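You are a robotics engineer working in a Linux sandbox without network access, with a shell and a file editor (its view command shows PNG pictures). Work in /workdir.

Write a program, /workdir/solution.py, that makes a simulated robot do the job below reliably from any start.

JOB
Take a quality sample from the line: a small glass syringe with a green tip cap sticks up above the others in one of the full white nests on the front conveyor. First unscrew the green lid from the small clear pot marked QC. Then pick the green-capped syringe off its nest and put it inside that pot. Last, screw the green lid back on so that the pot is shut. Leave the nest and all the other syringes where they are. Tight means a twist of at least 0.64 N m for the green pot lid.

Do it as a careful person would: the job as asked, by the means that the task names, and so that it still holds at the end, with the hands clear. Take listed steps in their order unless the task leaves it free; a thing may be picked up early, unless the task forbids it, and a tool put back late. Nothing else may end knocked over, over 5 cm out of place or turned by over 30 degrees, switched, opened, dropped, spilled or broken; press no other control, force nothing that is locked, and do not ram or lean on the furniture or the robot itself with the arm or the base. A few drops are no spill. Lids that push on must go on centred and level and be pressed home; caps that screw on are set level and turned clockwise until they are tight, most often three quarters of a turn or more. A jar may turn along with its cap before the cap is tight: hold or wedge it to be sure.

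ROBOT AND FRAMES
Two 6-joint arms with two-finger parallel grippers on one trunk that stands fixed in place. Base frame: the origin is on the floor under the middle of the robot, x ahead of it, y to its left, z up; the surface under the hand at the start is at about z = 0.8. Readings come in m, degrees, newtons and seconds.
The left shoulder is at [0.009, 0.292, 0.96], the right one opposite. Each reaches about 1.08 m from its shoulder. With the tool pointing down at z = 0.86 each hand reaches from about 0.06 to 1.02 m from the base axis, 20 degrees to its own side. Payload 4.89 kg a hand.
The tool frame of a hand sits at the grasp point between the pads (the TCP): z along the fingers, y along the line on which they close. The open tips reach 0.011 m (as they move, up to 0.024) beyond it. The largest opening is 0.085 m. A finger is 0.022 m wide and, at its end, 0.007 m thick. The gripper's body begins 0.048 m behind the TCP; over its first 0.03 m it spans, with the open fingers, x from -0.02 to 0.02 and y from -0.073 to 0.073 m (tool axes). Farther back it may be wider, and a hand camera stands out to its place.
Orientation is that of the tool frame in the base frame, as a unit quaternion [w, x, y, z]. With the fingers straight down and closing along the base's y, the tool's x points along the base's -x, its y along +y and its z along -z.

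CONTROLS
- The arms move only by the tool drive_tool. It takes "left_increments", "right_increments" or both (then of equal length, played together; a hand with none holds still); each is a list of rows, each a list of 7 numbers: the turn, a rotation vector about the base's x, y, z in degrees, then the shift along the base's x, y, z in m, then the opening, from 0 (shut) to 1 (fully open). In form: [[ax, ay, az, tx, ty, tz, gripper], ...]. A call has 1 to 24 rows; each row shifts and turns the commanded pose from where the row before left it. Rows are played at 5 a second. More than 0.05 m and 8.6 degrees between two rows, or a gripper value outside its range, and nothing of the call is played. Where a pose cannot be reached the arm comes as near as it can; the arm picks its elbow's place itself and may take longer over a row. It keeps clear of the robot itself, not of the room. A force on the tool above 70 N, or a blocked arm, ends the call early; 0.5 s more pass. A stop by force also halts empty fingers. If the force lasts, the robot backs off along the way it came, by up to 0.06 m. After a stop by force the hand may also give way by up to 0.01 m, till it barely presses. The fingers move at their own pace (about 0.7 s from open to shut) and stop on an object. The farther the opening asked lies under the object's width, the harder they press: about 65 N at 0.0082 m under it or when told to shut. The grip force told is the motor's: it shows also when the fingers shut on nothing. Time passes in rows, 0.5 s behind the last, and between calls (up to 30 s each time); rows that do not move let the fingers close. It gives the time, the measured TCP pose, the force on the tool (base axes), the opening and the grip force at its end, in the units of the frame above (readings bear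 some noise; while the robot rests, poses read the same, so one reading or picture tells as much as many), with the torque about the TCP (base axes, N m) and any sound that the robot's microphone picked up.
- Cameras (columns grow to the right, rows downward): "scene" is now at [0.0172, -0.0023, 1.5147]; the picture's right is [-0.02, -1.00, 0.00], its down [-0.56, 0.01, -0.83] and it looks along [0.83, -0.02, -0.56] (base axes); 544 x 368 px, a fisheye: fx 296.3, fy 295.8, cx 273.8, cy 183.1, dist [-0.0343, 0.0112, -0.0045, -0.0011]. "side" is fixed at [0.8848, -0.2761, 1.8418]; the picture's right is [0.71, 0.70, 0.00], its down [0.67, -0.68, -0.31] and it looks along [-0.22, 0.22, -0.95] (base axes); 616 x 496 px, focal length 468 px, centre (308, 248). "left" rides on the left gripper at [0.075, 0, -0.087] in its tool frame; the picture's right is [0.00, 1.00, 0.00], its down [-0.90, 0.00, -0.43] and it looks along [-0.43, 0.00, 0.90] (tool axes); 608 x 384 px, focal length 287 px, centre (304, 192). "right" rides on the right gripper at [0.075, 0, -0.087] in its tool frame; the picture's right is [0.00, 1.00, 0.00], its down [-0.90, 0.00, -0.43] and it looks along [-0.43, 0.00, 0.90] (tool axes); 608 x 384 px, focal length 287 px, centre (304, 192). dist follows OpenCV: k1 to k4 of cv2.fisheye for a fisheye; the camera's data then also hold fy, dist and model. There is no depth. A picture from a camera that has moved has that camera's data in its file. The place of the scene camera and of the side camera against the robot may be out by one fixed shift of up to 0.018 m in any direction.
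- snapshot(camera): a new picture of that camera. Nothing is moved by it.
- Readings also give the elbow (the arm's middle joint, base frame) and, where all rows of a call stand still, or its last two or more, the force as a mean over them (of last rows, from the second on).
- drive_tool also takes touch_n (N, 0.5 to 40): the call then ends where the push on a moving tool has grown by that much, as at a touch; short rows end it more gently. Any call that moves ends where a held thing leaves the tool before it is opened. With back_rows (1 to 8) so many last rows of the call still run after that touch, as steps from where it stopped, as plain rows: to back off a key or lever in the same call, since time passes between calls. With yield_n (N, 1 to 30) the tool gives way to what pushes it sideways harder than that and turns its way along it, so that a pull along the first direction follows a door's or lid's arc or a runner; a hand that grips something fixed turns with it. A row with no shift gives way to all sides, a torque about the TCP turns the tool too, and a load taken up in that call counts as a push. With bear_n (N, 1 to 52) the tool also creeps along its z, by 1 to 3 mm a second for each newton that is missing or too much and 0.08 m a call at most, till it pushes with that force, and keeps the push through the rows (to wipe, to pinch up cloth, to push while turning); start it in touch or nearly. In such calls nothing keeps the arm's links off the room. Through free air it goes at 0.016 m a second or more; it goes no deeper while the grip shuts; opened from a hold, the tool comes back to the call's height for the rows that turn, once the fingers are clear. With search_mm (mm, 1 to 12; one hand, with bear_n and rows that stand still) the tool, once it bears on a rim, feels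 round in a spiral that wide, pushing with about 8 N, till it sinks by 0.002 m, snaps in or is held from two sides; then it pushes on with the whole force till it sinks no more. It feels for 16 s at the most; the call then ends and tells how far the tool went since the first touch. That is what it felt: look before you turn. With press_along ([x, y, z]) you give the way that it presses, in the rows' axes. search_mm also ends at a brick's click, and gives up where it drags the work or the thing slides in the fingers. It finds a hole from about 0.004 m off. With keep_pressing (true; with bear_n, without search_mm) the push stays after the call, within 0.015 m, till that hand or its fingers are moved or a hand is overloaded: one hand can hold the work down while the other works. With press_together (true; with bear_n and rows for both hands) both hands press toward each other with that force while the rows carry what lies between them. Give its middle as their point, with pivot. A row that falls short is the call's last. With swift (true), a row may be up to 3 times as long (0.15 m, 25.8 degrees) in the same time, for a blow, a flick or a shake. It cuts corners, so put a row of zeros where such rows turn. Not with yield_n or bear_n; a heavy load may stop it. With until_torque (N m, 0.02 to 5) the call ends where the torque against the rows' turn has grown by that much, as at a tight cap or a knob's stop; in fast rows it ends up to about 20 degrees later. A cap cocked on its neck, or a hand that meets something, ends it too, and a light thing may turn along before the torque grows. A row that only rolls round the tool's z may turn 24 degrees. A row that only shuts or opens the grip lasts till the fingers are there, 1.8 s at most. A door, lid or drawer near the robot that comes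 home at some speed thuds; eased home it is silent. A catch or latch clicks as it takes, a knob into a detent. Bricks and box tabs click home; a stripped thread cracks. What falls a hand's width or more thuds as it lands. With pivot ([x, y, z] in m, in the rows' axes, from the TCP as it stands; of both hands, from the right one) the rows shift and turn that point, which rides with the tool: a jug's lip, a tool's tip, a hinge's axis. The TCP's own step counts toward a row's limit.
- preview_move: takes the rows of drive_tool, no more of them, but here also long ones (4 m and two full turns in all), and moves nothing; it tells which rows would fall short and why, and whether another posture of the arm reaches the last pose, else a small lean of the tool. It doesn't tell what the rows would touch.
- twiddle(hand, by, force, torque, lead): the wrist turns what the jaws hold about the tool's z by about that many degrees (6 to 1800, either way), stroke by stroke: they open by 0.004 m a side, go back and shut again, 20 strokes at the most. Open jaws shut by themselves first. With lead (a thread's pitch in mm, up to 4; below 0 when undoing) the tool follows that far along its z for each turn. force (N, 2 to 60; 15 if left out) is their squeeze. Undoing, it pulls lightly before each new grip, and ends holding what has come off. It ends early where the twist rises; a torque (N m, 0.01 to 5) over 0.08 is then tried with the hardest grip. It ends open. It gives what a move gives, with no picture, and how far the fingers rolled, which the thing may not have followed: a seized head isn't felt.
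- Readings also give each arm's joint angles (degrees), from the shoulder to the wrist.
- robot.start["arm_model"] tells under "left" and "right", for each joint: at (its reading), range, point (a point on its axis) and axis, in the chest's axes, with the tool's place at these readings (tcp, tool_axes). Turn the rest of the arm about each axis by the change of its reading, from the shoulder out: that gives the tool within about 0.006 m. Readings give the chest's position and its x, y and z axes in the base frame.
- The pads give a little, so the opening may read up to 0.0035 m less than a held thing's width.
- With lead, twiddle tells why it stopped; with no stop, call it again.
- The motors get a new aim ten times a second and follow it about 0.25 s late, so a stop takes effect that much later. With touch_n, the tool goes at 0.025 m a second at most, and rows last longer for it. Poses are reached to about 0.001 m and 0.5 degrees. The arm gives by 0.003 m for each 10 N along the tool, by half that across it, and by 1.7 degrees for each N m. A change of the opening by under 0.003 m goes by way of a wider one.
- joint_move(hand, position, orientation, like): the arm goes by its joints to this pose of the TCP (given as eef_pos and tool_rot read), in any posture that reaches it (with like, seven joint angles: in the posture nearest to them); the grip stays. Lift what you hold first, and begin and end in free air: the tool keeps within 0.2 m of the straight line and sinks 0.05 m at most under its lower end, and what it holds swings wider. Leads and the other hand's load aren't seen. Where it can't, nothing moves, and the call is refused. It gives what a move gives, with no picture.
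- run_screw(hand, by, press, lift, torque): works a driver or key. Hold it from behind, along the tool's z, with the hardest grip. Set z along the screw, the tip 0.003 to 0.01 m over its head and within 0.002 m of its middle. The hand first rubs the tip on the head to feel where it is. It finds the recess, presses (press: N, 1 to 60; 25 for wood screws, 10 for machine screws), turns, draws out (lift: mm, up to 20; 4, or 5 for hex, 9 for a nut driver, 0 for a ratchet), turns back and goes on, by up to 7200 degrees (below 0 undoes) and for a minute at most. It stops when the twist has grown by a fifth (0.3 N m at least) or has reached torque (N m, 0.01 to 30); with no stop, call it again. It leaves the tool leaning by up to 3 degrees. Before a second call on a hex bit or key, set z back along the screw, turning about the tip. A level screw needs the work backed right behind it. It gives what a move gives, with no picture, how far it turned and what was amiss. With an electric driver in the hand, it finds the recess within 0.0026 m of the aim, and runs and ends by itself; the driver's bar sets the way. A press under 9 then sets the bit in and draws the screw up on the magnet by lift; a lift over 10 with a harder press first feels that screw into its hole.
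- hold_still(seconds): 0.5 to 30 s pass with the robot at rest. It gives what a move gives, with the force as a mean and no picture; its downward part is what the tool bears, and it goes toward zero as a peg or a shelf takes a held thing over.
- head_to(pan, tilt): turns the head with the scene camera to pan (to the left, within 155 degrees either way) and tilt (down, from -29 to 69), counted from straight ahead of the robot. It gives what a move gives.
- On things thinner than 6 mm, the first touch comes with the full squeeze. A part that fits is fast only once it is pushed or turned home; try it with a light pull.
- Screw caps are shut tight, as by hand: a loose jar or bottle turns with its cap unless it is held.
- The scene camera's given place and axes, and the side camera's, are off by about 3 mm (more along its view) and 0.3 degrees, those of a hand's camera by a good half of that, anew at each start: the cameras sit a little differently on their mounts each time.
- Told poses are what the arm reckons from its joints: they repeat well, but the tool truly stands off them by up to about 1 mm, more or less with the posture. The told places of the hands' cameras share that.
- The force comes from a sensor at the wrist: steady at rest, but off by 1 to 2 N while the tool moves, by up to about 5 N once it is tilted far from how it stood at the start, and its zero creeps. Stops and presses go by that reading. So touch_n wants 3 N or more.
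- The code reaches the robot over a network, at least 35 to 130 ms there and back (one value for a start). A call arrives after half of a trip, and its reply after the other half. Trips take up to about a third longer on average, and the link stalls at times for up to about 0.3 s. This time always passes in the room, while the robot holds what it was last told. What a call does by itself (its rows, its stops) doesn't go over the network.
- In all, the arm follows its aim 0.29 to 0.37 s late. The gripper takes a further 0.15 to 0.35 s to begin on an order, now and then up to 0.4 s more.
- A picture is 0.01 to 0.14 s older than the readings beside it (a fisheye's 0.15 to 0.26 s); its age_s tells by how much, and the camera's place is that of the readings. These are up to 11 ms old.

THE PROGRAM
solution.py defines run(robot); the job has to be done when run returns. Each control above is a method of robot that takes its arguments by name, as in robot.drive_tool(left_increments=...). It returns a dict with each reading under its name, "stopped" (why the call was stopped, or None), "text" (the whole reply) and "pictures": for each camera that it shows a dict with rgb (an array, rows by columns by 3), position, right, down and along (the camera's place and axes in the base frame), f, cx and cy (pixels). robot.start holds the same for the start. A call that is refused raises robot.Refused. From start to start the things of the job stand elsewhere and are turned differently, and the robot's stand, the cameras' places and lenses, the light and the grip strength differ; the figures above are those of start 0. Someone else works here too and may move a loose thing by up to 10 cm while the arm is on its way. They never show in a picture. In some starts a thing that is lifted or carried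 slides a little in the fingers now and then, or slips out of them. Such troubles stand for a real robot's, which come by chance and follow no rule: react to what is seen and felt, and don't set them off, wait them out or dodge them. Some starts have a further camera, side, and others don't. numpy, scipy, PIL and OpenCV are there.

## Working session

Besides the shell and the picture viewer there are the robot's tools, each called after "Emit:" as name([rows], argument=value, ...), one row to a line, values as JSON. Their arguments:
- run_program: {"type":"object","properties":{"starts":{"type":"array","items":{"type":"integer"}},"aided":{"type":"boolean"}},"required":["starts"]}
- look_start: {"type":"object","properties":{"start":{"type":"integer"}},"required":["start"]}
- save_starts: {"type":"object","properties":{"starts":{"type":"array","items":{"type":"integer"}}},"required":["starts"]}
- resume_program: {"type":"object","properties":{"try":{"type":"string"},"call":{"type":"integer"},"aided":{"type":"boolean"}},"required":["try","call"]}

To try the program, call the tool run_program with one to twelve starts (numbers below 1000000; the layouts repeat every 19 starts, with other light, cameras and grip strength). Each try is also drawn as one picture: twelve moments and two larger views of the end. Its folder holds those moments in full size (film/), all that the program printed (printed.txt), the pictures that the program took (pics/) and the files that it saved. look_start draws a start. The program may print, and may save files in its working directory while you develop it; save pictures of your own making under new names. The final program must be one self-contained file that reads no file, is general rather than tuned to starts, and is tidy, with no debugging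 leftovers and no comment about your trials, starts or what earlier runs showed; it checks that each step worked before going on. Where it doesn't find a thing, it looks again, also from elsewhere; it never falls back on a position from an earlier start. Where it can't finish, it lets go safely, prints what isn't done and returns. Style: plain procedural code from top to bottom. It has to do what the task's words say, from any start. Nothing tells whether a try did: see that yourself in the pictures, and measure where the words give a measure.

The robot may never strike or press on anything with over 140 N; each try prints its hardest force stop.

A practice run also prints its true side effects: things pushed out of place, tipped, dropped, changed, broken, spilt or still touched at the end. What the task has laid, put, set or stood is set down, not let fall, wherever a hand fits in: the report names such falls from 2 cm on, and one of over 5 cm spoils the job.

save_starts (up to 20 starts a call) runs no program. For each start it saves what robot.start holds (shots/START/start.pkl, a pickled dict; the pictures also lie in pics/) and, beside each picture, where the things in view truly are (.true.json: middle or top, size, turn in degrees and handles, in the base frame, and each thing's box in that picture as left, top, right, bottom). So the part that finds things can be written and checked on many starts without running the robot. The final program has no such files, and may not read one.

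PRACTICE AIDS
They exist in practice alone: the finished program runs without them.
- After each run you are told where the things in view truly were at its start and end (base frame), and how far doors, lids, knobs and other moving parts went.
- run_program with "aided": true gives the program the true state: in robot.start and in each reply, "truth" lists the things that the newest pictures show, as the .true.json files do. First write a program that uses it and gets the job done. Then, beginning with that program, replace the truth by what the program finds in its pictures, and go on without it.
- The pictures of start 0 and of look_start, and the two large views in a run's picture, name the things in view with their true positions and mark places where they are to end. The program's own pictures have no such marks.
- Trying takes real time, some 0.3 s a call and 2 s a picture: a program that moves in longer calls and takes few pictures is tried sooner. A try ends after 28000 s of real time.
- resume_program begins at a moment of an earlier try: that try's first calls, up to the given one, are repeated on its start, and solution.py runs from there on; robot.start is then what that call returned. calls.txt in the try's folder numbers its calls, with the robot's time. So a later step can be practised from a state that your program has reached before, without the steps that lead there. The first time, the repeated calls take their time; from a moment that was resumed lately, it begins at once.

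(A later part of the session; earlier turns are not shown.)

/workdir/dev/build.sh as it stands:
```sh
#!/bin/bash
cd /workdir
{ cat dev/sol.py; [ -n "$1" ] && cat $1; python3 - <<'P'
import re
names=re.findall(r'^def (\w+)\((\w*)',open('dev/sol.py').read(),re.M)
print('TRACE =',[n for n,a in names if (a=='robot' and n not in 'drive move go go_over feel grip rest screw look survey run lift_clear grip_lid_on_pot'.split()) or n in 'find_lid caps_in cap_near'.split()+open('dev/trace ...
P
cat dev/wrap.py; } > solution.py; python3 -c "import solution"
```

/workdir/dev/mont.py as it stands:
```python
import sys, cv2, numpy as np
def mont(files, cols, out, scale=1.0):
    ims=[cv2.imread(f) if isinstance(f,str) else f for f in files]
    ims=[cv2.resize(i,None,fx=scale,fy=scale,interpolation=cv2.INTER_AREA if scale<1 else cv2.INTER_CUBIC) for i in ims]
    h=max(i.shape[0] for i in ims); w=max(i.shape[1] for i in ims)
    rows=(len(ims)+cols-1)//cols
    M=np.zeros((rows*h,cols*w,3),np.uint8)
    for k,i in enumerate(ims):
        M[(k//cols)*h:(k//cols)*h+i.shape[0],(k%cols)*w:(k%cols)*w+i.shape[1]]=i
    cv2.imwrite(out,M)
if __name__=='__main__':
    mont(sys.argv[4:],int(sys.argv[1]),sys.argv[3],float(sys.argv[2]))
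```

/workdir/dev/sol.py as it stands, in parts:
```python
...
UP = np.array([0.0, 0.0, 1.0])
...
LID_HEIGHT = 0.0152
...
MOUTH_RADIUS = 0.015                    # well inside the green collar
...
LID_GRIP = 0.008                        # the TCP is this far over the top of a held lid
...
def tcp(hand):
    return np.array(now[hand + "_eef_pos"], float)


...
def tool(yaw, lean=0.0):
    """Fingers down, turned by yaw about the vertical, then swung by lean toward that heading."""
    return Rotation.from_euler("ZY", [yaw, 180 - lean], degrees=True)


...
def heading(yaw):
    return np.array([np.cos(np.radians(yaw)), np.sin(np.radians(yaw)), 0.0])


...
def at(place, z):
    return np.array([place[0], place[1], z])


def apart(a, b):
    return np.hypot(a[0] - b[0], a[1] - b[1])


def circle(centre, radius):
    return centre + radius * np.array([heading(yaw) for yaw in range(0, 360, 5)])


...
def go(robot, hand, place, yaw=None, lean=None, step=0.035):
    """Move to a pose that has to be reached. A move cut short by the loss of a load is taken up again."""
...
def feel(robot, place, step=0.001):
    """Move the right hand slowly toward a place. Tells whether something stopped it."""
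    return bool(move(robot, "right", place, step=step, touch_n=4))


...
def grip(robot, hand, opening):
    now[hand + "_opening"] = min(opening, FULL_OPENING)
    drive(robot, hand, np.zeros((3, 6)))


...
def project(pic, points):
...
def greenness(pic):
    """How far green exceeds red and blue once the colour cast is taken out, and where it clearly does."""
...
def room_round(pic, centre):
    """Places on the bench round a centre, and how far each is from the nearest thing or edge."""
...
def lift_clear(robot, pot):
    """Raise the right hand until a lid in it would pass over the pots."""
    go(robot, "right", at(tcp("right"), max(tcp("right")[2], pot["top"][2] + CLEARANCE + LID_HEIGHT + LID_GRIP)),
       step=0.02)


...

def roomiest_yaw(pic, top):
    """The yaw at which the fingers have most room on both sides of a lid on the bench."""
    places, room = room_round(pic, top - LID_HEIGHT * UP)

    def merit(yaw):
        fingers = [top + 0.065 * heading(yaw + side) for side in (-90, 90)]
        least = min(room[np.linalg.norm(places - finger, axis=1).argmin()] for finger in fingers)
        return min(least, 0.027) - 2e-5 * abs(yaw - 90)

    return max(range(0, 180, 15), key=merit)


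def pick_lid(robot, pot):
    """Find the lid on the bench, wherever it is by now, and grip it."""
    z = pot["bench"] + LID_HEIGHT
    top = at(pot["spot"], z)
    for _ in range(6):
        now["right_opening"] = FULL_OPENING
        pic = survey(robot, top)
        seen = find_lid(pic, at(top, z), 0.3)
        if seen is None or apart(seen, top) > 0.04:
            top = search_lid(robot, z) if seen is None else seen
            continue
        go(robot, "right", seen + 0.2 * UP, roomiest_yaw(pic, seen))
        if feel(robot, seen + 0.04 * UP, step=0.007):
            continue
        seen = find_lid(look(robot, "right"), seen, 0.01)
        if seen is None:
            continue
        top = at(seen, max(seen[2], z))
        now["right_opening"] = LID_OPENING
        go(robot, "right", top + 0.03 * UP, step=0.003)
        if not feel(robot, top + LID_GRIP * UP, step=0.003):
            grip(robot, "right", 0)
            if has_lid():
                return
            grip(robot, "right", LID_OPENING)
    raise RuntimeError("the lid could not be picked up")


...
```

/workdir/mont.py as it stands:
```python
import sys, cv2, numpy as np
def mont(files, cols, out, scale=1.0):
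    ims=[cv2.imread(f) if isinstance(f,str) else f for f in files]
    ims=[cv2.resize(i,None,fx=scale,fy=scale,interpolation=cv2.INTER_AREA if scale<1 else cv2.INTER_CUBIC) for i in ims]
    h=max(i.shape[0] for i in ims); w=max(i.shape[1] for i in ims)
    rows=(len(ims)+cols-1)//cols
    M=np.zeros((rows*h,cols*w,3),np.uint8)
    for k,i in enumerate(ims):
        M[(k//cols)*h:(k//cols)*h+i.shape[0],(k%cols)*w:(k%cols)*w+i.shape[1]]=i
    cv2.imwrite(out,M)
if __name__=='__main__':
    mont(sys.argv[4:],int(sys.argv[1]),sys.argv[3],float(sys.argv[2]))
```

Emit:
run_program(starts=[42,43,44,46,47,48], aided=true)

```text
start 42: the program ran to its end; ended at 332 s after 196 calls; force stops 0; side effects: none; picture: runs/019_start42/film.png
truly, at the start (base frame, m): quality sample pot middle [0.54, -0.035, 0.841], turned -90.0 degrees; green capped syringe middle [0.876, -0.085, 0.948], turned -90.0 degrees; front right syringe nest middle [0.926, -0.085, 0.906], turned -90.0 degrees; green pot lid middle [0.54, -0.035, 0.879], turned -90.0 degrees; red pot lid middle [0.665, -0.165, 0.879], turned -90.0 degrees; blue sample rack middle [0.675, 0.37, 0.817], turned -90.0 degrees; syringe middle [0.833, 0.199, 0.884], turned -90.0 degrees; steel tray middle [0.672, 0.035, 0.809], turned -88.0 degrees; syringe middle [0.833, 0.233, 0.884], turned -90.0 degrees; syringe middle [0.833, 0.164, 0.884], turned -90.0 degrees; syringe middle [0.833, 0.267, 0.884], turned -90.0 degrees; syringe middle [0.843, 0.216, 0.884], turned -90.0 degrees; syringe middle [0.843, 0.181, 0.884], turned -90.0 degrees; reject pot middle [0.665, -0.165, 0.841], turned -90.0 degrees; syringe middle [0.843, 0.25, 0.884], turned -90.0 degrees; grey capped syringe middle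 [0.885, 0.179, 0.948], turned -90.0 degrees
truly, at the end (base frame, m): quality sample pot middle [0.541, -0.035, 0.841], turned -91.0 degrees; green capped syringe middle [0.542, -0.035, 0.834], turned 25.0 degrees; front right syringe nest middle [0.926, -0.085, 0.906], turned -90.0 degrees; green pot lid middle [0.541, -0.035, 0.879], turned 109.0 degrees; steel tray middle [0.672, 0.035, 0.809], turned -88.0 degrees; red pot lid middle [0.665, -0.165, 0.879], turned -90.0 degrees; reject pot middle [0.665, -0.165, 0.841], turned -90.0 degrees; syringe middle [0.833, -0.008, 0.884], turned -90.0 degrees; syringe middle [0.833, -0.042, 0.884], turned -90.0 degrees; syringe middle [0.843, -0.025, 0.884], turned -90.0 degrees; syringe middle [0.833, -0.077, 0.884], turned -90.0 degrees; syringe middle [0.853, -0.008, 0.884], turned -90.0 degrees; syringe middle [0.833, 0.164, 0.884], turned -90.0 degrees; syringe middle [0.843, -0.059, 0.884], turned -90.0 degrees; syringe middle [0.833, -0.111, 0.884], turned -90.0 degrees; syringe middle [0.843, 0.147, 0.884], turned -90.0 degrees
truly, parts that move: red emergency stop button slides from 0 (shut) to 7 (open) mm: 0 at the start, 0 to 0 on the way, 0 at the end; row lifter switch turns from -45 (shut) to 45 (open) degrees: 45 at the start, 45 to 45 on the way, 45 at the end; blue reset button slides from 0 (shut) to 4 (open) mm: -0 at the start, -0 to -0 on the way, -0 at the end
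pot guess off by [-0.038  0.081  0.   ]
lid dropped at 0.91 [([0.551, -0.191, 0.807], 0)]
lid dropped at 0.92 [([0.598, -0.248, 0.807], 0)]
undo [0.32, 0.69, 1.01, 0.95, 0.84, 0.73, 0.67, 0.58, 0.46, 0.36]
The syringe is in the QC pot and the lid is screwed on with 1.04 N m.
EVENTS ['72:heard: thud']

start 43: the program ran to its end; ended at 436 s after 221 calls; force stops 0; side effects: none; picture: runs/019_start43/film.png
truly, at the start (base frame, m): quality sample pot middle [0.59, -0.062, 0.841], turned -90.0 degrees; green capped syringe middle [0.926, -0.035, 0.948], turned -90.0 degrees; front right syringe nest middle [0.976, -0.035, 0.906], turned -90.0 degrees; red emergency stop button middle [0.557, -0.495, 0.907], slid to 0.0 (shut 0.0, open 0.007); row lifter switch middle [0.462, -0.495, 0.888], turned to 45.0 degrees (shut -45.0, open 45.0); green pot lid middle [0.59, -0.062, 0.879], turned -90.0 degrees; red pot lid middle [0.715, -0.192, 0.879], turned -90.0 degrees; nest stops switch middle [0.462, -0.585, 0.888], turned to -45.0 degrees (shut -45.0, open 45.0); blue reset button middle [0.555, -0.585, 0.885], slid to -0.0 (shut 0.0, open 0.004); steel tray middle [0.722, 0.008, 0.809], turned -88.0 degrees; syringe middle [0.883, 0.214, 0.884], turned -90.0 degrees; syringe middle [0.883, 0.249, 0.884], turned -90.0 degrees
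truly, at the end (base frame, m): quality sample pot middle [0.591, -0.062, 0.841], turned -90.0 degrees; green capped syringe middle [0.59, -0.062, 0.834], turned 34.0 degrees; front right syringe nest middle [0.976, -0.035, 0.906], turned -90.0 degrees; steel tray middle [0.722, 0.008, 0.809], turned -88.0 degrees; red pot lid middle [0.715, -0.192, 0.879], turned -90.0 degrees; reject pot middle [0.715, -0.192, 0.841], turned -90.0 degrees; green pot lid middle [0.602, -0.233, 0.807], turned 141.0 degrees; syringe middle [0.883, 0.008, 0.884], turned -90.0 degrees; syringe middle [0.883, 0.042, 0.884], turned -90.0 degrees; syringe middle [0.883, -0.026, 0.884], turned -90.0 degrees; syringe middle [0.883, -0.061, 0.884], turned -90.0 degrees; syringe middle [0.893, 0.025, 0.884], turned -90.0 degrees; syringe middle [0.893, -0.009, 0.884], turned -90.0 degrees; syringe middle [0.893, -0.044, 0.884], turned -90.0 degrees; syringe middle [0.883, -0.095, 0.884], turned -90.0 degrees; syringe middle [0.903, 0.008, 0.884], turned -90.0 degrees
truly, parts that move: red emergency stop button slides from 0 (shut) to 7 (open) mm: 0 at the start, 0 to 0 on the way, 0 at the end; row lifter switch turns from -45 (shut) to 45 (open) degrees: 45 at the start, 45 to 45 on the way, 45 at the end; nest stops switch turns from -45 (shut) to 45 (open) degrees: -45 at the start, -45 to -45 on the way, -45 at the end; blue reset button slides from 0 (shut) to 4 (open) mm: -0 at the start, -0 to -0 on the way, -0 at the end; white lamp test button slides from 0 (shut) to 4 (open) mm: -0 at the start, -0 to -0 on the way, -0 at the end; front belt switch turns from -50 (shut) to 50 (open) degrees: 0 at the start, 0 to 0 on the way, 0 at the end
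pot guess off by [-0.061 -0.067  0.   ]
lid dropped at 0.11 [([0.601, -0.138, 0.807], 180)]
lid dropped at 0.64 [([0.597, -0.172, 0.807], 180)]
Not done: screwing the lid back on (the lid does not go on straight).
EVENTS ['129:the right tool went since the first touch: [-0.0026, -0.0049, 0.0]', '133:heard: thud', '157:the right tool went since the first touch: [-0.0028, -0.0046, 0.0]', '183:the right tool went since the first touch: [0.005, -0.0022, 0.0]', '208:the right tool went since the first touch: [-0.0025, -0.005, 0.0]']

start 44: the program ran to its end; ended at 336 s after 199 calls; force stops 0; side effects: none; picture: runs/019_start44/film.png
truly, at the start (base frame, m): quality sample pot middle [0.498, 0.05, 0.841], turned -90.0 degrees; green capped syringe middle [0.976, -0.085, 0.948], turned -90.0 degrees; front right syringe nest middle [1.026, -0.085, 0.906], turned -90.0 degrees; red pot lid middle [0.623, -0.08, 0.879], turned -90.0 degrees; reject pot middle [0.623, -0.08, 0.841], turned -90.0 degrees; green pot lid middle [0.498, 0.05, 0.879], turned -90.0 degrees; red emergency stop button middle [0.607, -0.545, 0.907], slid to 0.0 (shut 0.0, open 0.007); row lifter switch middle [0.512, -0.545, 0.888], turned to 45.0 degrees (shut -45.0, open 45.0); steel tray middle [0.63, 0.12, 0.809], turned -88.0 degrees
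truly, at the end (base frame, m): quality sample pot middle [0.498, 0.05, 0.841], turned -91.0 degrees; green capped syringe middle [0.499, 0.048, 0.83], turned 20.0 degrees; front right syringe nest middle [1.026, -0.085, 0.906], turned -90.0 degrees; green pot lid middle [0.498, 0.05, 0.879], turned 121.0 degrees; steel tray middle [0.63, 0.12, 0.809], turned -88.0 degrees; red pot lid middle [0.623, -0.08, 0.879], turned -90.0 degrees; reject pot middle [0.623, -0.08, 0.841], turned -90.0 degrees; blue sample rack middle [0.775, 0.37, 0.817], turned -90.0 degrees
truly, parts that move: red emergency stop button slides from 0 (shut) to 7 (open) mm: 0 at the start, 0 to 0 on the way, 0 at the end; row lifter switch turns from -45 (shut) to 45 (open) degrees: 45 at the start, 45 to 45 on the way, 45 at the end; nest stops switch turns from -45 (shut) to 45 (open) degrees: -45 at the start, -45 to -45 on the way, -45 at the end; blue reset button slides from 0 (shut) to 4 (open) mm: -0 at the start, -0 to -0 on the way, -0 at the end; right cupboard door turns from 0 (shut) to 100 (open) degrees: 0 at the start, 0 to 0 on the way, 0 at the end
pot guess off by [-0.015  0.089  0.   ]
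lid dropped at 0.84 [([0.508, -0.092, 0.807], 0)]
lid dropped at 0.52 [([0.504, -0.017, 0.807], 0)]
undo [0.4, 0.73, 1.06, 0.95, 0.82, 0.77, 0.68, 0.6, 0.5, 0.41]
The syringe is in the QC pot and the lid is screwed on with 1.05 N m.
EVENTS ['75:heard: thud']

start 46: the program ran to its end; ended at 333 s after 196 calls; force stops 0; side effects: none; picture: runs/019_start46/film.png
truly, at the start (base frame, m): quality sample pot middle [0.54, 0.071, 0.841], turned -90.0 degrees; green capped syringe middle [0.876, -0.135, 0.948], turned -90.0 degrees; front right syringe nest middle [0.926, -0.135, 0.906], turned -90.0 degrees; red pot lid middle [0.665, -0.059, 0.879], turned -90.0 degrees; reject pot middle [0.665, -0.059, 0.841], turned -90.0 degrees; green pot lid middle [0.54, 0.071, 0.879], turned -90.0 degrees; syringe middle [0.833, -0.161, 0.884], turned -90.0 degrees; syringe middle [0.833, -0.195, 0.884], turned -90.0 degrees; syringe middle [0.833, -0.127, 0.884], turned -90.0 degrees; syringe middle [0.833, -0.092, 0.884], turned -90.0 degrees; syringe middle [0.843, -0.178, 0.884], turned -90.0 degrees; syringe middle [0.843, -0.144, 0.884], turned -90.0 degrees; syringe middle [0.843, -0.213, 0.884], turned -90.0 degrees; syringe middle [0.843, -0.109, 0.884], turned -90.0 degrees; syringe middle [0.853, -0.161, 0.884], turned -90.0 degrees; syringe middle [0.833, -0.058, 0.884], turned -90.0 degrees
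truly, at the end (base frame, m): quality sample pot middle [0.54, 0.071, 0.841], turned -94.0 degrees; green capped syringe middle [0.541, 0.07, 0.83], turned -1.0 degrees; front right syringe nest middle [0.926, -0.135, 0.906], turned -90.0 degrees; green pot lid middle [0.54, 0.071, 0.879], turned 34.0 degrees; steel tray middle [0.672, 0.141, 0.809], turned -88.0 degrees; red pot lid middle [0.665, -0.059, 0.879], turned -90.0 degrees; reject pot middle [0.665, -0.059, 0.841], turned -90.0 degrees; blue sample rack middle [0.675, 0.32, 0.817], turned -90.0 degrees; syringe middle [0.833, 0.149, 0.884], turned -90.0 degrees; syringe middle [0.833, 0.114, 0.884], turned -90.0 degrees; syringe middle [0.833, 0.183, 0.884], turned -90.0 degrees; syringe middle [0.833, 0.217, 0.884], turned -90.0 degrees; syringe middle [0.843, 0.131, 0.884], turned -90.0 degrees; syringe middle [0.843, 0.166, 0.884], turned -90.0 degrees; syringe middle [0.843, 0.097, 0.884], turned -90.0 degrees; syringe middle [0.843, 0.2, 0.884], turned -90.0 degrees
truly, parts that move: red emergency stop button slides from 0 (shut) to 7 (open) mm: 0 at the start, 0 to 0 on the way, 0 at the end; row lifter switch turns from -45 (shut) to 45 (open) degrees: 45 at the start, 45 to 45 on the way, 45 at the end
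pot guess off by [-0.011  0.089  0.   ]
lid dropped at 1.0 [([0.532, -0.104, 0.807], 0)]
lid dropped at 0.27 [([0.553, -0.041, 0.807], 0)]
undo [0.39, 0.83, 0.94, 0.84, 0.74, 0.64, 0.55, 0.48, 0.38, 0.28]
The syringe is in the QC pot and the lid is screwed on with 0.98 N m.
EVENTS ['116:heard: thud']

start 47: the program ran to its end; ended at 229 s after 131 calls; force stops 0; side effects: none; picture: runs/019_start47/film.png
truly, at the start (base frame, m): quality sample pot middle [0.59, 0.034, 0.841], turned -90.0 degrees; green capped syringe middle [0.926, -0.035, 0.948], turned -90.0 degrees; front right syringe nest middle [0.976, -0.035, 0.906], turned -90.0 degrees; red pot lid middle [0.715, -0.096, 0.879], turned -90.0 degrees; green pot lid middle [0.59, 0.034, 0.879], turned -90.0 degrees; reject pot middle [0.715, -0.096, 0.841], turned -90.0 degrees; red emergency stop button middle [0.557, -0.495, 0.907], slid to 0.0 (shut 0.0, open 0.007); row lifter switch middle [0.462, -0.495, 0.888], turned to 45.0 degrees (shut -45.0, open 45.0); blue sample rack middle [0.725, 0.42, 0.817], turned -90.0 degrees; syringe middle [0.883, 0.283, 0.884], turned -90.0 degrees; syringe middle [0.883, 0.249, 0.884], turned -90.0 degrees; syringe middle [0.883, 0.318, 0.884], turned -90.0 degrees; grey capped syringe middle [0.935, 0.229, 0.948], turned -90.0 degrees; syringe middle [0.883, 0.214, 0.884], turned -90.0 degrees; syringe middle [0.883, 0.352, 0.884], turned -90.0 degrees; syringe middle [0.893, 0.266, 0.884], turned -90.0 degrees
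truly, at the end (base frame, m): quality sample pot middle [0.591, 0.035, 0.841], turned -91.0 degrees; green capped syringe middle [0.591, 0.036, 0.834], turned 34.0 degrees; front right syringe nest middle [0.976, -0.035, 0.906], turned -90.0 degrees; green pot lid middle [0.64, -0.005, 0.807], turned -161.0 degrees; red pot lid middle [0.715, -0.096, 0.879], turned -90.0 degrees; steel tray middle [0.722, 0.104, 0.809], turned -88.0 degrees; reject pot middle [0.715, -0.096, 0.841], turned -90.0 degrees; syringe middle [0.883, 0.008, 0.884], turned -90.0 degrees; syringe middle [0.883, -0.026, 0.884], turned -90.0 degrees; syringe middle [0.883, 0.042, 0.884], turned -90.0 degrees; syringe middle [0.883, -0.061, 0.884], turned -90.0 degrees; syringe middle [0.893, -0.009, 0.884], turned -90.0 degrees; syringe middle [0.893, 0.025, 0.884], turned -90.0 degrees; syringe middle [0.893, -0.044, 0.884], turned -90.0 degrees; syringe middle [0.883, -0.095, 0.884], turned -90.0 degrees; syringe middle [0.903, 0.008, 0.884], turned -90.0 degrees
truly, parts that move: red emergency stop button slides from 0 (shut) to 7 (open) mm: 0 at the start, 0 to 0 on the way, 0 at the end; row lifter switch turns from -45 (shut) to 45 (open) degrees: 45 at the start, 45 to 45 on the way, 45 at the end; blue reset button slides from 0 (shut) to 4 (open) mm: -0 at the start, -0 to -0 on the way, -0 at the end; nest stops switch turns from -45 (shut) to 45 (open) degrees: -45 at the start, -45 to -45 on the way, -45 at the end
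pot guess off by [ 0.09  -0.009  0.   ]
lid dropped at 0.3 [([0.64, -0.005, 0.807], 180)]
Not done: screwing the lid back on (the lid could not be picked up).
EVENTS []

start 48: the program ran to its end; ended at 340 s after 196 calls; force stops 0; side effects: none; picture: runs/019_start48/film.png
truly, at the start (base frame, m): quality sample pot middle [0.485, 0.0, 0.841], turned -90.0 degrees; green capped syringe middle [0.976, -0.135, 0.948], turned -90.0 degrees; front right syringe nest middle [1.026, -0.135, 0.906], turned -90.0 degrees; red pot lid middle [0.61, -0.13, 0.879], turned -90.0 degrees; reject pot middle [0.61, -0.13, 0.841], turned -90.0 degrees; green pot lid middle [0.485, 0.0, 0.879], turned -90.0 degrees; steel tray middle [0.617, 0.07, 0.809], turned -88.0 degrees; red emergency stop button middle [0.607, -0.595, 0.907], slid to 0.0 (shut 0.0, open 0.007)
truly, at the end (base frame, m): quality sample pot middle [0.487, 0.0, 0.841], turned -90.0 degrees; green capped syringe middle [0.49, 0.001, 0.835], turned 14.0 degrees; front right syringe nest middle [1.026, -0.135, 0.906], turned -90.0 degrees; green pot lid middle [0.487, 0.0, 0.879], turned 86.0 degrees; steel tray middle [0.617, 0.07, 0.809], turned -88.0 degrees; red pot lid middle [0.61, -0.13, 0.879], turned -90.0 degrees; reject pot middle [0.61, -0.13, 0.841], turned -90.0 degrees; blue sample rack middle [0.775, 0.32, 0.817], turned -90.0 degrees
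truly, parts that move: red emergency stop button slides from 0 (shut) to 7 (open) mm: 0 at the start, 0 to 0 on the way, 0 at the end; row lifter switch turns from -45 (shut) to 45 (open) degrees: 45 at the start, 45 to 45 on the way, 45 at the end; nest stops switch turns from -45 (shut) to 45 (open) degrees: -45 at the start, -45 to -45 on the way, -45 at the end; blue reset button slides from 0 (shut) to 4 (open) mm: -0 at the start, -0 to -0 on the way, -0 at the end; right cupboard door turns from 0 (shut) to 100 (open) degrees: 0 at the start, 0 to 0 on the way, 0 at the end
pot guess off by [ 0.087 -0.021  0.   ]
lid dropped at 0.89 [([0.502, -0.148, 0.807], 0)]
lid dropped at 0.24 [([0.518, -0.13, 0.807], 0)]
undo [0.41, 0.73, 1.01, 0.92, 0.85, 0.73, 0.65, 0.58, 0.48, 0.38]
The syringe is in the QC pot and the lid is screwed on with 1.02 N m.
EVENTS ['72:heard: thud', '116:heard: thud', '138:the right tool went since the first touch: [-0.0008, -0.002, -0.008]', '138:stopped in row 5 (right hand): it sank and bears again, or is held from two sides; the commanded pose is now the measured one']
```

```bash
cd /workdir && cat > dev/e8.py <<'E'
import re,glob,sys,numpy as np
sys.path.insert(0,'/workdir/dev')
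from sol import tool
for d in sorted(sum([glob.glob('/workdir/runs/'+p+'_start*') for p in sys.argv[1:]],[])):
    t=open(d+'/log.txt').read()
    m=re.search(r'<<< pick_syringe = (.*)\n.*\n.*drive r (\[.*?\]) y(\S+) l(\S+).*\n\d+ snap right\n(?:.*TRUE.*\n)*   <<< cap_near = (.*)',t)
    if not m: print(d[14:],'-'); continue
    e=np.array(eval(m[5]))-eval(m[2])-tool(float(m[3]),float(m[4])).apply(eval(m[1]))
    s=t[t.find('>>> set_down'):]; z=re.search(r'drive r \[.*?, .*?, (.*?)\].*stopped',s)[1]
    m=re.search(r'drive r (\[.*?\]).*\n\d+ snap right\n(?:.*TRUE.*\n)*   <<< lid_in_hand = (.*)',t)
    sl=(np.array(eval(m[2]))-eval(m[1])+[0,0,0.008]).round(4)[2]*1000 if m and eval(m[2]) else None
    print(d[23:],(e*1000).round(),z,sl and round(sl,1),end=' | ')
E
python3 dev/e8.py 013 014 017 018 019; echo; sed -n '/>>> pick_lid/,$p' runs/019_start47/log.txt | cut -c1-170 | grep -v TRUE | head -24; f=$(ls runs/019_start47/pics/*right.png | tail -1); g=$(ls runs/019_start43/pics/*right.png | tail -4 | head -3); python3 mont.py 2 1.0 v/a.png $f $g
```

```text
23 [-1. -0.  0.] 0.8227 -1.4 | 26 [-1. -0.  0.] 0.8211 4.2 | 27 [-1.  0.  0.] 0.8217 -2.3 | 28 [-1. -1. -0.] 0.8218 -1.5 | 29 [-1.  0.  0.] 0.8222 -2.7 | 7 [-1.  1.  1.] 0.8213 None | 30 [-1.  0.  0.] 0.8219 None | 31 [-2.  0.  1.] 0.8232 -0.7 | 32 [-0.  1.  1.] 0.8231 -0.0 | 014_start33 -
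34 [-1. -0.  0.] 0.8222 -0.1 | 35 [-1.  0.  0.] 0.8224 -0.8 | 36 [0. 0. 0.] 0.8207 0.3 | 37 [ 1. -0. -0.] 0.8232 5.1 | 38 [1. 1. 0.] 0.8237 -0.8 | 39 [-1.  1.  1.] 0.8214 0.1 | 40 [-1. -0.  0.] 0.8222 -0.9 | 7 [-1.  0.  1.] 0.8215 -0.0 | 30 [-0.  0.  1.] 0.8228 -0.6 | 32 [-0.  1.  1.] 0.8238 -0.0 | 33 [-2.  0.  1.] 0.8212 -0.2 | 41 [0. 1. 1.] 0.8222 -0.2 | 52 [1. 1. 0.] 0.8224 3.1 | 54 [-0.  1.  1.] 0.8228 0.5 | 56 [1. 1. 0.] 0.8224 -0.5 | 58 [-1. -0.  0.] 0.8217 -0.3 | 100003 [0. 1. 0.] 0.8219 -0.8 | 10007 [-0.  0.  0.] 0.8218 -0.3 | 1001 [-0.  2.  1.] 0.8223 -1.5 | 23456 [0. 1. 0.] 0.8218 0.9 | 2346 [-1.  0.  0.] 0.8224 0.3 | 345678 [ 0. -0. -0.] 0.8212 0.3 | 50021 [-0.  1.  1.] 0.8222 1.0 | 5003 [-1.  1.  1.] 0.8222 -0.6 | 654321 [1. 0. 0.] 0.8219 5.2 | 77777 [ 1.  0. -0.] 0.8217 -1.0 | 7778 [-0.  1.  1.] 0.8217 0.6 | 999983 [-1. -1.  0.] 0.8218 0.1 | 42 [ 0.  0. -0.] 0.9027 -0.5 | 43 [-2.  0.  1.] 0.9025 -0.3 | 44 [1. 0. 0.] 0.9031 0.5 | 46 [-0.  0.  0.] 0.9024 1.1 | 47 [-0. -1. -0.] 0.9022 None | 48 [-1.  0.  0.] 0.9026 0.0 | 
>>> pick_lid [{'top': [0.5909, 0.0349, 0.8864], 'shut': [0.5893, 0.0378, 0.8861], 'yaw': 128.7247, 'bench': 0.7999, 'spot': [0.5993, -0.1322, 0.7996]}]
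101 t161.9 drive r [0.5538, 0.0807, 1.0998] y128.9 l-9.8 F[0.3, 0.1, 0.4] Tz-0.02 w0.0847 g0.1 
102 t164.2 drive r [0.5991, -0.1624, 1.0999] y89.8 l0.2 F[0.4, 0.3, 0.1] Tz0.0 w0.0847 g0.0 
103 snap right
   <<< find_lid = [0.6404, -0.0057, 0.8174]
104 t165.9 drive r [0.6403, -0.0352, 1.0993] y89.8 l-0.4 F[0.2, -0.2, 0.9] Tz0.0 w0.0847 g0.0 
105 snap right
   <<< find_lid = [0.6407, -0.0047, 0.8195]
   <<< roomiest_yaw = 90
106 t167.3 drive r [0.6409, -0.0047, 1.02] y89.8 l-0.3 F[0.3, -0.3, 0.3] Tz0.0 w0.0847 g0.1 
107 t174.8 drive r [0.6415, -0.0052, 0.8609] y89.8 l-0.2 F[0.0, -0.2, 0.8] Tz0.02 w0.0847 g0.1 ['stopped in row 23 (right hand): the force on the tool changed by as much 
108 t176.9 drive r [0.6404, -0.0054, 1.1009] y89.8 l-0.2 F[0.2, 0.1, 0.4] Tz-0.03 w0.0847 g0.1 
109 t177.8 drive r [0.6407, -0.0348, 1.0996] y89.8 l-0.1 F[0.2, 0.0, 0.9] Tz-0.02 w0.0847 g0.1 
110 snap right
   <<< find_lid = [0.641, -0.0044, 0.8176]
   <<< roomiest_yaw = 90
111 t179.2 drive r [0.6413, -0.0046, 1.0176] y90.4 l-0.3 F[0.3, -0.1, 1.0] Tz-0.01 w0.0847 g0.1 
112 t186.5 drive r [0.6417, -0.0049, 0.861] y90.4 l-0.2 F[0.7, -0.1, 0.1] Tz-0.02 w0.0847 g0.0 ['stopped in row 23 (right hand): the force on the tool changed by as much 
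113 t188.6 drive r [0.6409, -0.0053, 1.0994] y90.4 l-0.2 F[0.0, -0.3, 0.0] Tz-0.02 w0.0847 g0.1 
114 t189.5 drive r [0.6409, -0.0353, 1.1003] y89.8 l0.3 F[0.2, 0.2, 0.4] Tz-0.03 w0.0847 g0.0 
115 snap right
   <<< find_lid = [0.6408, -0.0042, 0.8181]
   <<< roomiest_yaw = 90
116 t191.0 drive r [0.6407, -0.0039, 1.0179] y89.8 l0.2 F[0.6, -0.1, 0.8] Tz-0.02 w0.0847 g0.0 
```

View /workdir/v/a.png

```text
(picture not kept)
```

```bash
cd /workdir && python3 - <<'E'
s=open('dev/sol.py').read()
def rep(a,b):
    global s
    assert s.count(a)==1,a
    s=s.replace(a,b)
rep('''def roomiest_yaw(pic, top):
    """The yaw at which the fingers have most room on both sides of a lid on the bench."""
    places, room = room_round(pic, top - LID_HEIGHT * UP)
''','''def roomiest_yaw(pic, pot, top, yaws):
    """The yaw at which the fingers have most room on both sides of a lid on the bench."""
    places, room = room_round(pic, top - LID_HEIGHT * UP)
    room = np.minimum(room, apart(places.T, pot["top"]) - 0.065)
''')
rep('''    return max(range(0, 180, 15), key=merit)
''','''    return max(yaws, key=merit)
''')
rep('''    top = at(pot["spot"], z)
    for _ in range(6):
''','''    top = at(pot["spot"], z)
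    yaws = list(range(0, 180, 15))
    for _ in range(8):
''')
rep('''        go(robot, "right", seen + 0.2 * UP, roomiest_yaw(pic, seen))
''','''        yaw = roomiest_yaw(pic, pot, seen, yaws)
        yaws.remove(yaw)
        go(robot, "right", seen + 0.2 * UP, yaw)
''')
open('dev/sol.py','w').write(s)
E
cat > dev/t5.py <<'E'

_sp = shut_pot
def shut_pot(robot, pot):
    k = int(round(pot['top'][1] * 1000))
    pick_lid(robot, pot)
    keep = pot['spot']
    a = min({34: -40, -62: -90, 71: -120, 0: -65}.items(), key=lambda i: abs(i[0] - k))[1]
    p = at(pot['top'] + (0.07 if a != -65 else 0.125) * heading(a), pot['bench'] + LID_HEIGHT + LID_GRIP)
    lift_clear(robot, pot)
    go(robot, 'right', at(p, tcp('right')[2]), a + 180 if a != -65 else 165)
    feel(robot, p, step=0.003); grip(robot, 'right', 0.06)
    print('lid put at', p.round(3), tcp('right'))
    return _sp(robot, pot)
E
dev/build.sh dev/t5.py
```

```text
(no output)
```

Emit:
run_program(starts=[43,46,47,48], aided=true)

```text
start 43: the program ran to its end; ended at 275 s after 150 calls; force stops 0; side effects: none; picture: runs/020_start43/film.png
truly, at the start (base frame, m): quality sample pot middle [0.59, -0.062, 0.841], turned -90.0 degrees; green capped syringe middle [0.926, -0.035, 0.948], turned -90.0 degrees; front right syringe nest middle [0.976, -0.035, 0.906], turned -90.0 degrees; red emergency stop button middle [0.557, -0.495, 0.907], slid to 0.0 (shut 0.0, open 0.007); row lifter switch middle [0.462, -0.495, 0.888], turned to 45.0 degrees (shut -45.0, open 45.0); green pot lid middle [0.59, -0.062, 0.879], turned -90.0 degrees; red pot lid middle [0.715, -0.192, 0.879], turned -90.0 degrees; nest stops switch middle [0.462, -0.585, 0.888], turned to -45.0 degrees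 (shut -45.0, open 45.0); blue reset button middle [0.555, -0.585, 0.885], slid to -0.0 (shut 0.0, open 0.004); steel tray middle [0.722, 0.008, 0.809], turned -88.0 degrees; syringe middle [0.883, 0.214, 0.884], turned -90.0 degrees; syringe middle [0.883, 0.249, 0.884], turned -90.0 degrees
truly, at the end (base frame, m): quality sample pot middle [0.591, -0.062, 0.841], turned -91.0 degrees; green capped syringe middle [0.59, -0.06, 0.835], turned 29.0 degrees; front right syringe nest middle [0.976, -0.035, 0.906], turned -90.0 degrees; green pot lid middle [0.591, -0.062, 0.879], turned 9.0 degrees; steel tray middle [0.722, 0.008, 0.809], turned -88.0 degrees; red pot lid middle [0.715, -0.192, 0.879], turned -90.0 degrees; reject pot middle [0.715, -0.192, 0.841], turned -90.0 degrees; syringe middle [0.883, 0.008, 0.884], turned -90.0 degrees; syringe middle [0.883, 0.042, 0.884], turned -90.0 degrees; syringe middle [0.883, -0.026, 0.884], turned -90.0 degrees; syringe middle [0.883, -0.061, 0.884], turned -90.0 degrees; syringe middle [0.893, 0.025, 0.884], turned -90.0 degrees; syringe middle [0.893, -0.009, 0.884], turned -90.0 degrees; syringe middle [0.893, -0.044, 0.884], turned -90.0 degrees; syringe middle [0.883, -0.095, 0.884], turned -90.0 degrees; syringe middle [0.903, 0.008, 0.884], turned -90.0 degrees
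truly, parts that move: red emergency stop button slides from 0 (shut) to 7 (open) mm: 0 at the start, 0 to 0 on the way, 0 at the end; row lifter switch turns from -45 (shut) to 45 (open) degrees: 45 at the start, 45 to 45 on the way, 45 at the end; nest stops switch turns from -45 (shut) to 45 (open) degrees: -45 at the start, -45 to -45 on the way, -45 at the end; blue reset button slides from 0 (shut) to 4 (open) mm: -0 at the start, -0 to -0 on the way, -0 at the end; white lamp test button slides from 0 (shut) to 4 (open) mm: -0 at the start, -0 to -0 on the way, -0 at the end; front belt switch turns from -50 (shut) to 50 (open) degrees: 0 at the start, 0 to 0 on the way, 0 at the end
lid put at [ 0.591 -0.132  0.823] [ 0.5914 -0.1325  0.8241]
The syringe is in the QC pot and the lid is screwed on with 0.97 N m.
EVENTS []

start 46: the program ran to its end; ended at 309 s after 165 calls; force stops 0; side effects: none; picture: runs/020_start46/film.png
truly, at the start (base frame, m): quality sample pot middle [0.54, 0.071, 0.841], turned -90.0 degrees; green capped syringe middle [0.876, -0.135, 0.948], turned -90.0 degrees; front right syringe nest middle [0.926, -0.135, 0.906], turned -90.0 degrees; red pot lid middle [0.665, -0.059, 0.879], turned -90.0 degrees; reject pot middle [0.665, -0.059, 0.841], turned -90.0 degrees; green pot lid middle [0.54, 0.071, 0.879], turned -90.0 degrees; syringe middle [0.833, -0.161, 0.884], turned -90.0 degrees; syringe middle [0.833, -0.195, 0.884], turned -90.0 degrees; syringe middle [0.833, -0.127, 0.884], turned -90.0 degrees; syringe middle [0.833, -0.092, 0.884], turned -90.0 degrees; syringe middle [0.843, -0.178, 0.884], turned -90.0 degrees; syringe middle [0.843, -0.144, 0.884], turned -90.0 degrees;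 syringe middle [0.843, -0.213, 0.884], turned -90.0 degrees; syringe middle [0.843, -0.109, 0.884], turned -90.0 degrees; syringe middle [0.853, -0.161, 0.884], turned -90.0 degrees; syringe middle [0.833, -0.058, 0.884], turned -90.0 degrees
truly, at the end (base frame, m): quality sample pot middle [0.54, 0.071, 0.841], turned -94.0 degrees; green capped syringe middle [0.543, 0.071, 0.831], turned 34.0 degrees; front right syringe nest middle [0.926, -0.135, 0.906], turned -90.0 degrees; green pot lid middle [0.54, 0.071, 0.879], turned 4.0 degrees; steel tray middle [0.672, 0.141, 0.809], turned -88.0 degrees; red pot lid middle [0.665, -0.059, 0.879], turned -90.0 degrees; reject pot middle [0.665, -0.059, 0.841], turned -90.0 degrees; blue sample rack middle [0.675, 0.32, 0.817], turned -90.0 degrees; syringe middle [0.833, 0.149, 0.884], turned -90.0 degrees; syringe middle [0.833, 0.114, 0.884], turned -90.0 degrees; syringe middle [0.833, 0.183, 0.884], turned -90.0 degrees; syringe middle [0.833, 0.217, 0.884], turned -90.0 degrees; syringe middle [0.843, 0.131, 0.884], turned -90.0 degrees; syringe middle [0.843, 0.166, 0.884], turned -90.0 degrees; syringe middle [0.843, 0.097, 0.884], turned -90.0 degrees; syringe middle [0.843, 0.2, 0.884], turned -90.0 degrees
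truly, parts that move: red emergency stop button slides from 0 (shut) to 7 (open) mm: 0 at the start, 0 to 0 on the way, 0 at the end; row lifter switch turns from -45 (shut) to 45 (open) degrees: 45 at the start, 45 to 45 on the way, 45 at the end
lid put at [0.505 0.01  0.823] [0.5055 0.0097 0.8223]
The syringe is in the QC pot and the lid is screwed on with 1.05 N m.
EVENTS []

start 47: the program ran to its end; ended at 291 s after 158 calls; force stops 0; side effects: none; picture: runs/020_start47/film.png
truly, at the start (base frame, m): quality sample pot middle [0.59, 0.034, 0.841], turned -90.0 degrees; green capped syringe middle [0.926, -0.035, 0.948], turned -90.0 degrees; front right syringe nest middle [0.976, -0.035, 0.906], turned -90.0 degrees; red pot lid middle [0.715, -0.096, 0.879], turned -90.0 degrees; green pot lid middle [0.59, 0.034, 0.879], turned -90.0 degrees; reject pot middle [0.715, -0.096, 0.841], turned -90.0 degrees; red emergency stop button middle [0.557, -0.495, 0.907], slid to 0.0 (shut 0.0, open 0.007); row lifter switch middle [0.462, -0.495, 0.888], turned to 45.0 degrees (shut -45.0, open 45.0); blue sample rack middle [0.725, 0.42, 0.817], turned -90.0 degrees; syringe middle [0.883, 0.283, 0.884], turned -90.0 degrees; syringe middle [0.883, 0.249, 0.884], turned -90.0 degrees; syringe middle [0.883, 0.318, 0.884], turned -90.0 degrees; grey capped syringe middle [0.935, 0.229, 0.948], turned -90.0 degrees; syringe middle [0.883, 0.214, 0.884], turned -90.0 degrees; syringe middle [0.883, 0.352, 0.884], turned -90.0 degrees; syringe middle [0.893, 0.266, 0.884], turned -90.0 degrees
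truly, at the end (base frame, m): quality sample pot middle [0.592, 0.033, 0.841], turned -96.0 degrees; green capped syringe middle [0.592, 0.034, 0.834], turned 29.0 degrees; front right syringe nest middle [0.976, -0.035, 0.906], turned -90.0 degrees; green pot lid middle [0.592, 0.033, 0.879], turned -20.0 degrees; steel tray middle [0.726, 0.11, 0.809], turned -87.0 degrees; red pot lid middle [0.715, -0.096, 0.879], turned -90.0 degrees; reject pot middle [0.715, -0.096, 0.841], turned -90.0 degrees; syringe middle [0.883, 0.042, 0.884], turned -90.0 degrees; syringe middle [0.883, 0.008, 0.884], turned -90.0 degrees; syringe middle [0.883, -0.026, 0.884], turned -90.0 degrees; syringe middle [0.893, 0.025, 0.884], turned -90.0 degrees; syringe middle [0.893, -0.009, 0.884], turned -90.0 degrees; syringe middle [0.883, 0.214, 0.884], turned -90.0 degrees; syringe middle [0.883, -0.061, 0.884], turned -90.0 degrees; syringe middle [0.903, 0.042, 0.884], turned -90.0 degrees; syringe middle [0.893, -0.044, 0.884], turned -90.0 degrees
truly, parts that move: red emergency stop button slides from 0 (shut) to 7 (open) mm: 0 at the start, 0 to 0 on the way, 0 at the end; row lifter switch turns from -45 (shut) to 45 (open) degrees: 45 at the start, 45 to 45 on the way, 45 at the end; blue reset button slides from 0 (shut) to 4 (open) mm: -0 at the start, -0 to -0 on the way, -0 at the end; nest stops switch turns from -45 (shut) to 45 (open) degrees: -45 at the start, -45 to -45 on the way, -45 at the end
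lid put at [ 0.645 -0.011  0.823] [ 0.6451 -0.01    0.8232]
The syringe is in the QC pot and the lid is screwed on with 1.02 N m.
EVENTS []

start 48: the program ran to its end; ended at 316 s after 161 calls; force stops 0; side effects: none; picture: runs/020_start48/film.png
truly, at the start (base frame, m): quality sample pot middle [0.485, 0.0, 0.841], turned -90.0 degrees; green capped syringe middle [0.976, -0.135, 0.948], turned -90.0 degrees; front right syringe nest middle [1.026, -0.135, 0.906], turned -90.0 degrees; red pot lid middle [0.61, -0.13, 0.879], turned -90.0 degrees; reject pot middle [0.61, -0.13, 0.841], turned -90.0 degrees; green pot lid middle [0.485, 0.0, 0.879], turned -90.0 degrees; steel tray middle [0.617, 0.07, 0.809], turned -88.0 degrees; red emergency stop button middle [0.607, -0.595, 0.907], slid to 0.0 (shut 0.0, open 0.007)
truly, at the end (base frame, m): quality sample pot middle [0.488, 0.0, 0.841], turned -90.0 degrees; green capped syringe middle [0.488, 0.001, 0.834], turned 25.0 degrees; front right syringe nest middle [1.026, -0.135, 0.906], turned -90.0 degrees; green pot lid middle [0.488, 0.0, 0.879], turned -21.0 degrees; steel tray middle [0.617, 0.07, 0.809], turned -88.0 degrees; red pot lid middle [0.61, -0.13, 0.879], turned -90.0 degrees; reject pot middle [0.61, -0.13, 0.841], turned -90.0 degrees; blue sample rack middle [0.775, 0.32, 0.817], turned -90.0 degrees
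truly, parts that move: red emergency stop button slides from 0 (shut) to 7 (open) mm: 0 at the start, 0 to 0 on the way, 0 at the end; row lifter switch turns from -45 (shut) to 45 (open) degrees: 45 at the start, 45 to 45 on the way, 45 at the end; nest stops switch turns from -45 (shut) to 45 (open) degrees: -45 at the start, -45 to -45 on the way, -45 at the end; blue reset button slides from 0 (shut) to 4 (open) mm: -0 at the start, -0 to -0 on the way, -0 at the end; right cupboard door turns from 0 (shut) to 100 (open) degrees: 0 at the start, 0 to 0 on the way, 0 at the end
lid put at [ 0.541 -0.113  0.823] [ 0.5431 -0.1132  0.8238]
The syringe is in the QC pot and the lid is screwed on with 1.02 N m.
EVENTS []
```

```bash
cd /workdir && python3 - <<'E'
s=open('dev/sol.py').read()
a='''    excess, mask = greenness(pic)
    mouth = cv2.fillConvexPoly(np.zeros_like(mask), np.int32(project(pic, circle(rim, MOUTH_RADIUS)).round()), 1)
'''
assert a in s
import re
for n in re.findall(r'^(?:def )?([A-Za-z_]+)(?: =|\()',s,re.M):
    if len(re.findall(r'\b'+n+r'\b',s))<2: print('unused',n)
print(max(map(len,s.split('\n'))),len(s.split('\n')), re.findall(r'truth|open\(|start \d',s))
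E
cp dev/sol.py solution.py && python3 -c "import solution" && md5sum solution.py
```

```text
unused run
114 732 []
f05797d8663274342d53d8bd9ecc3510  solution.py
```

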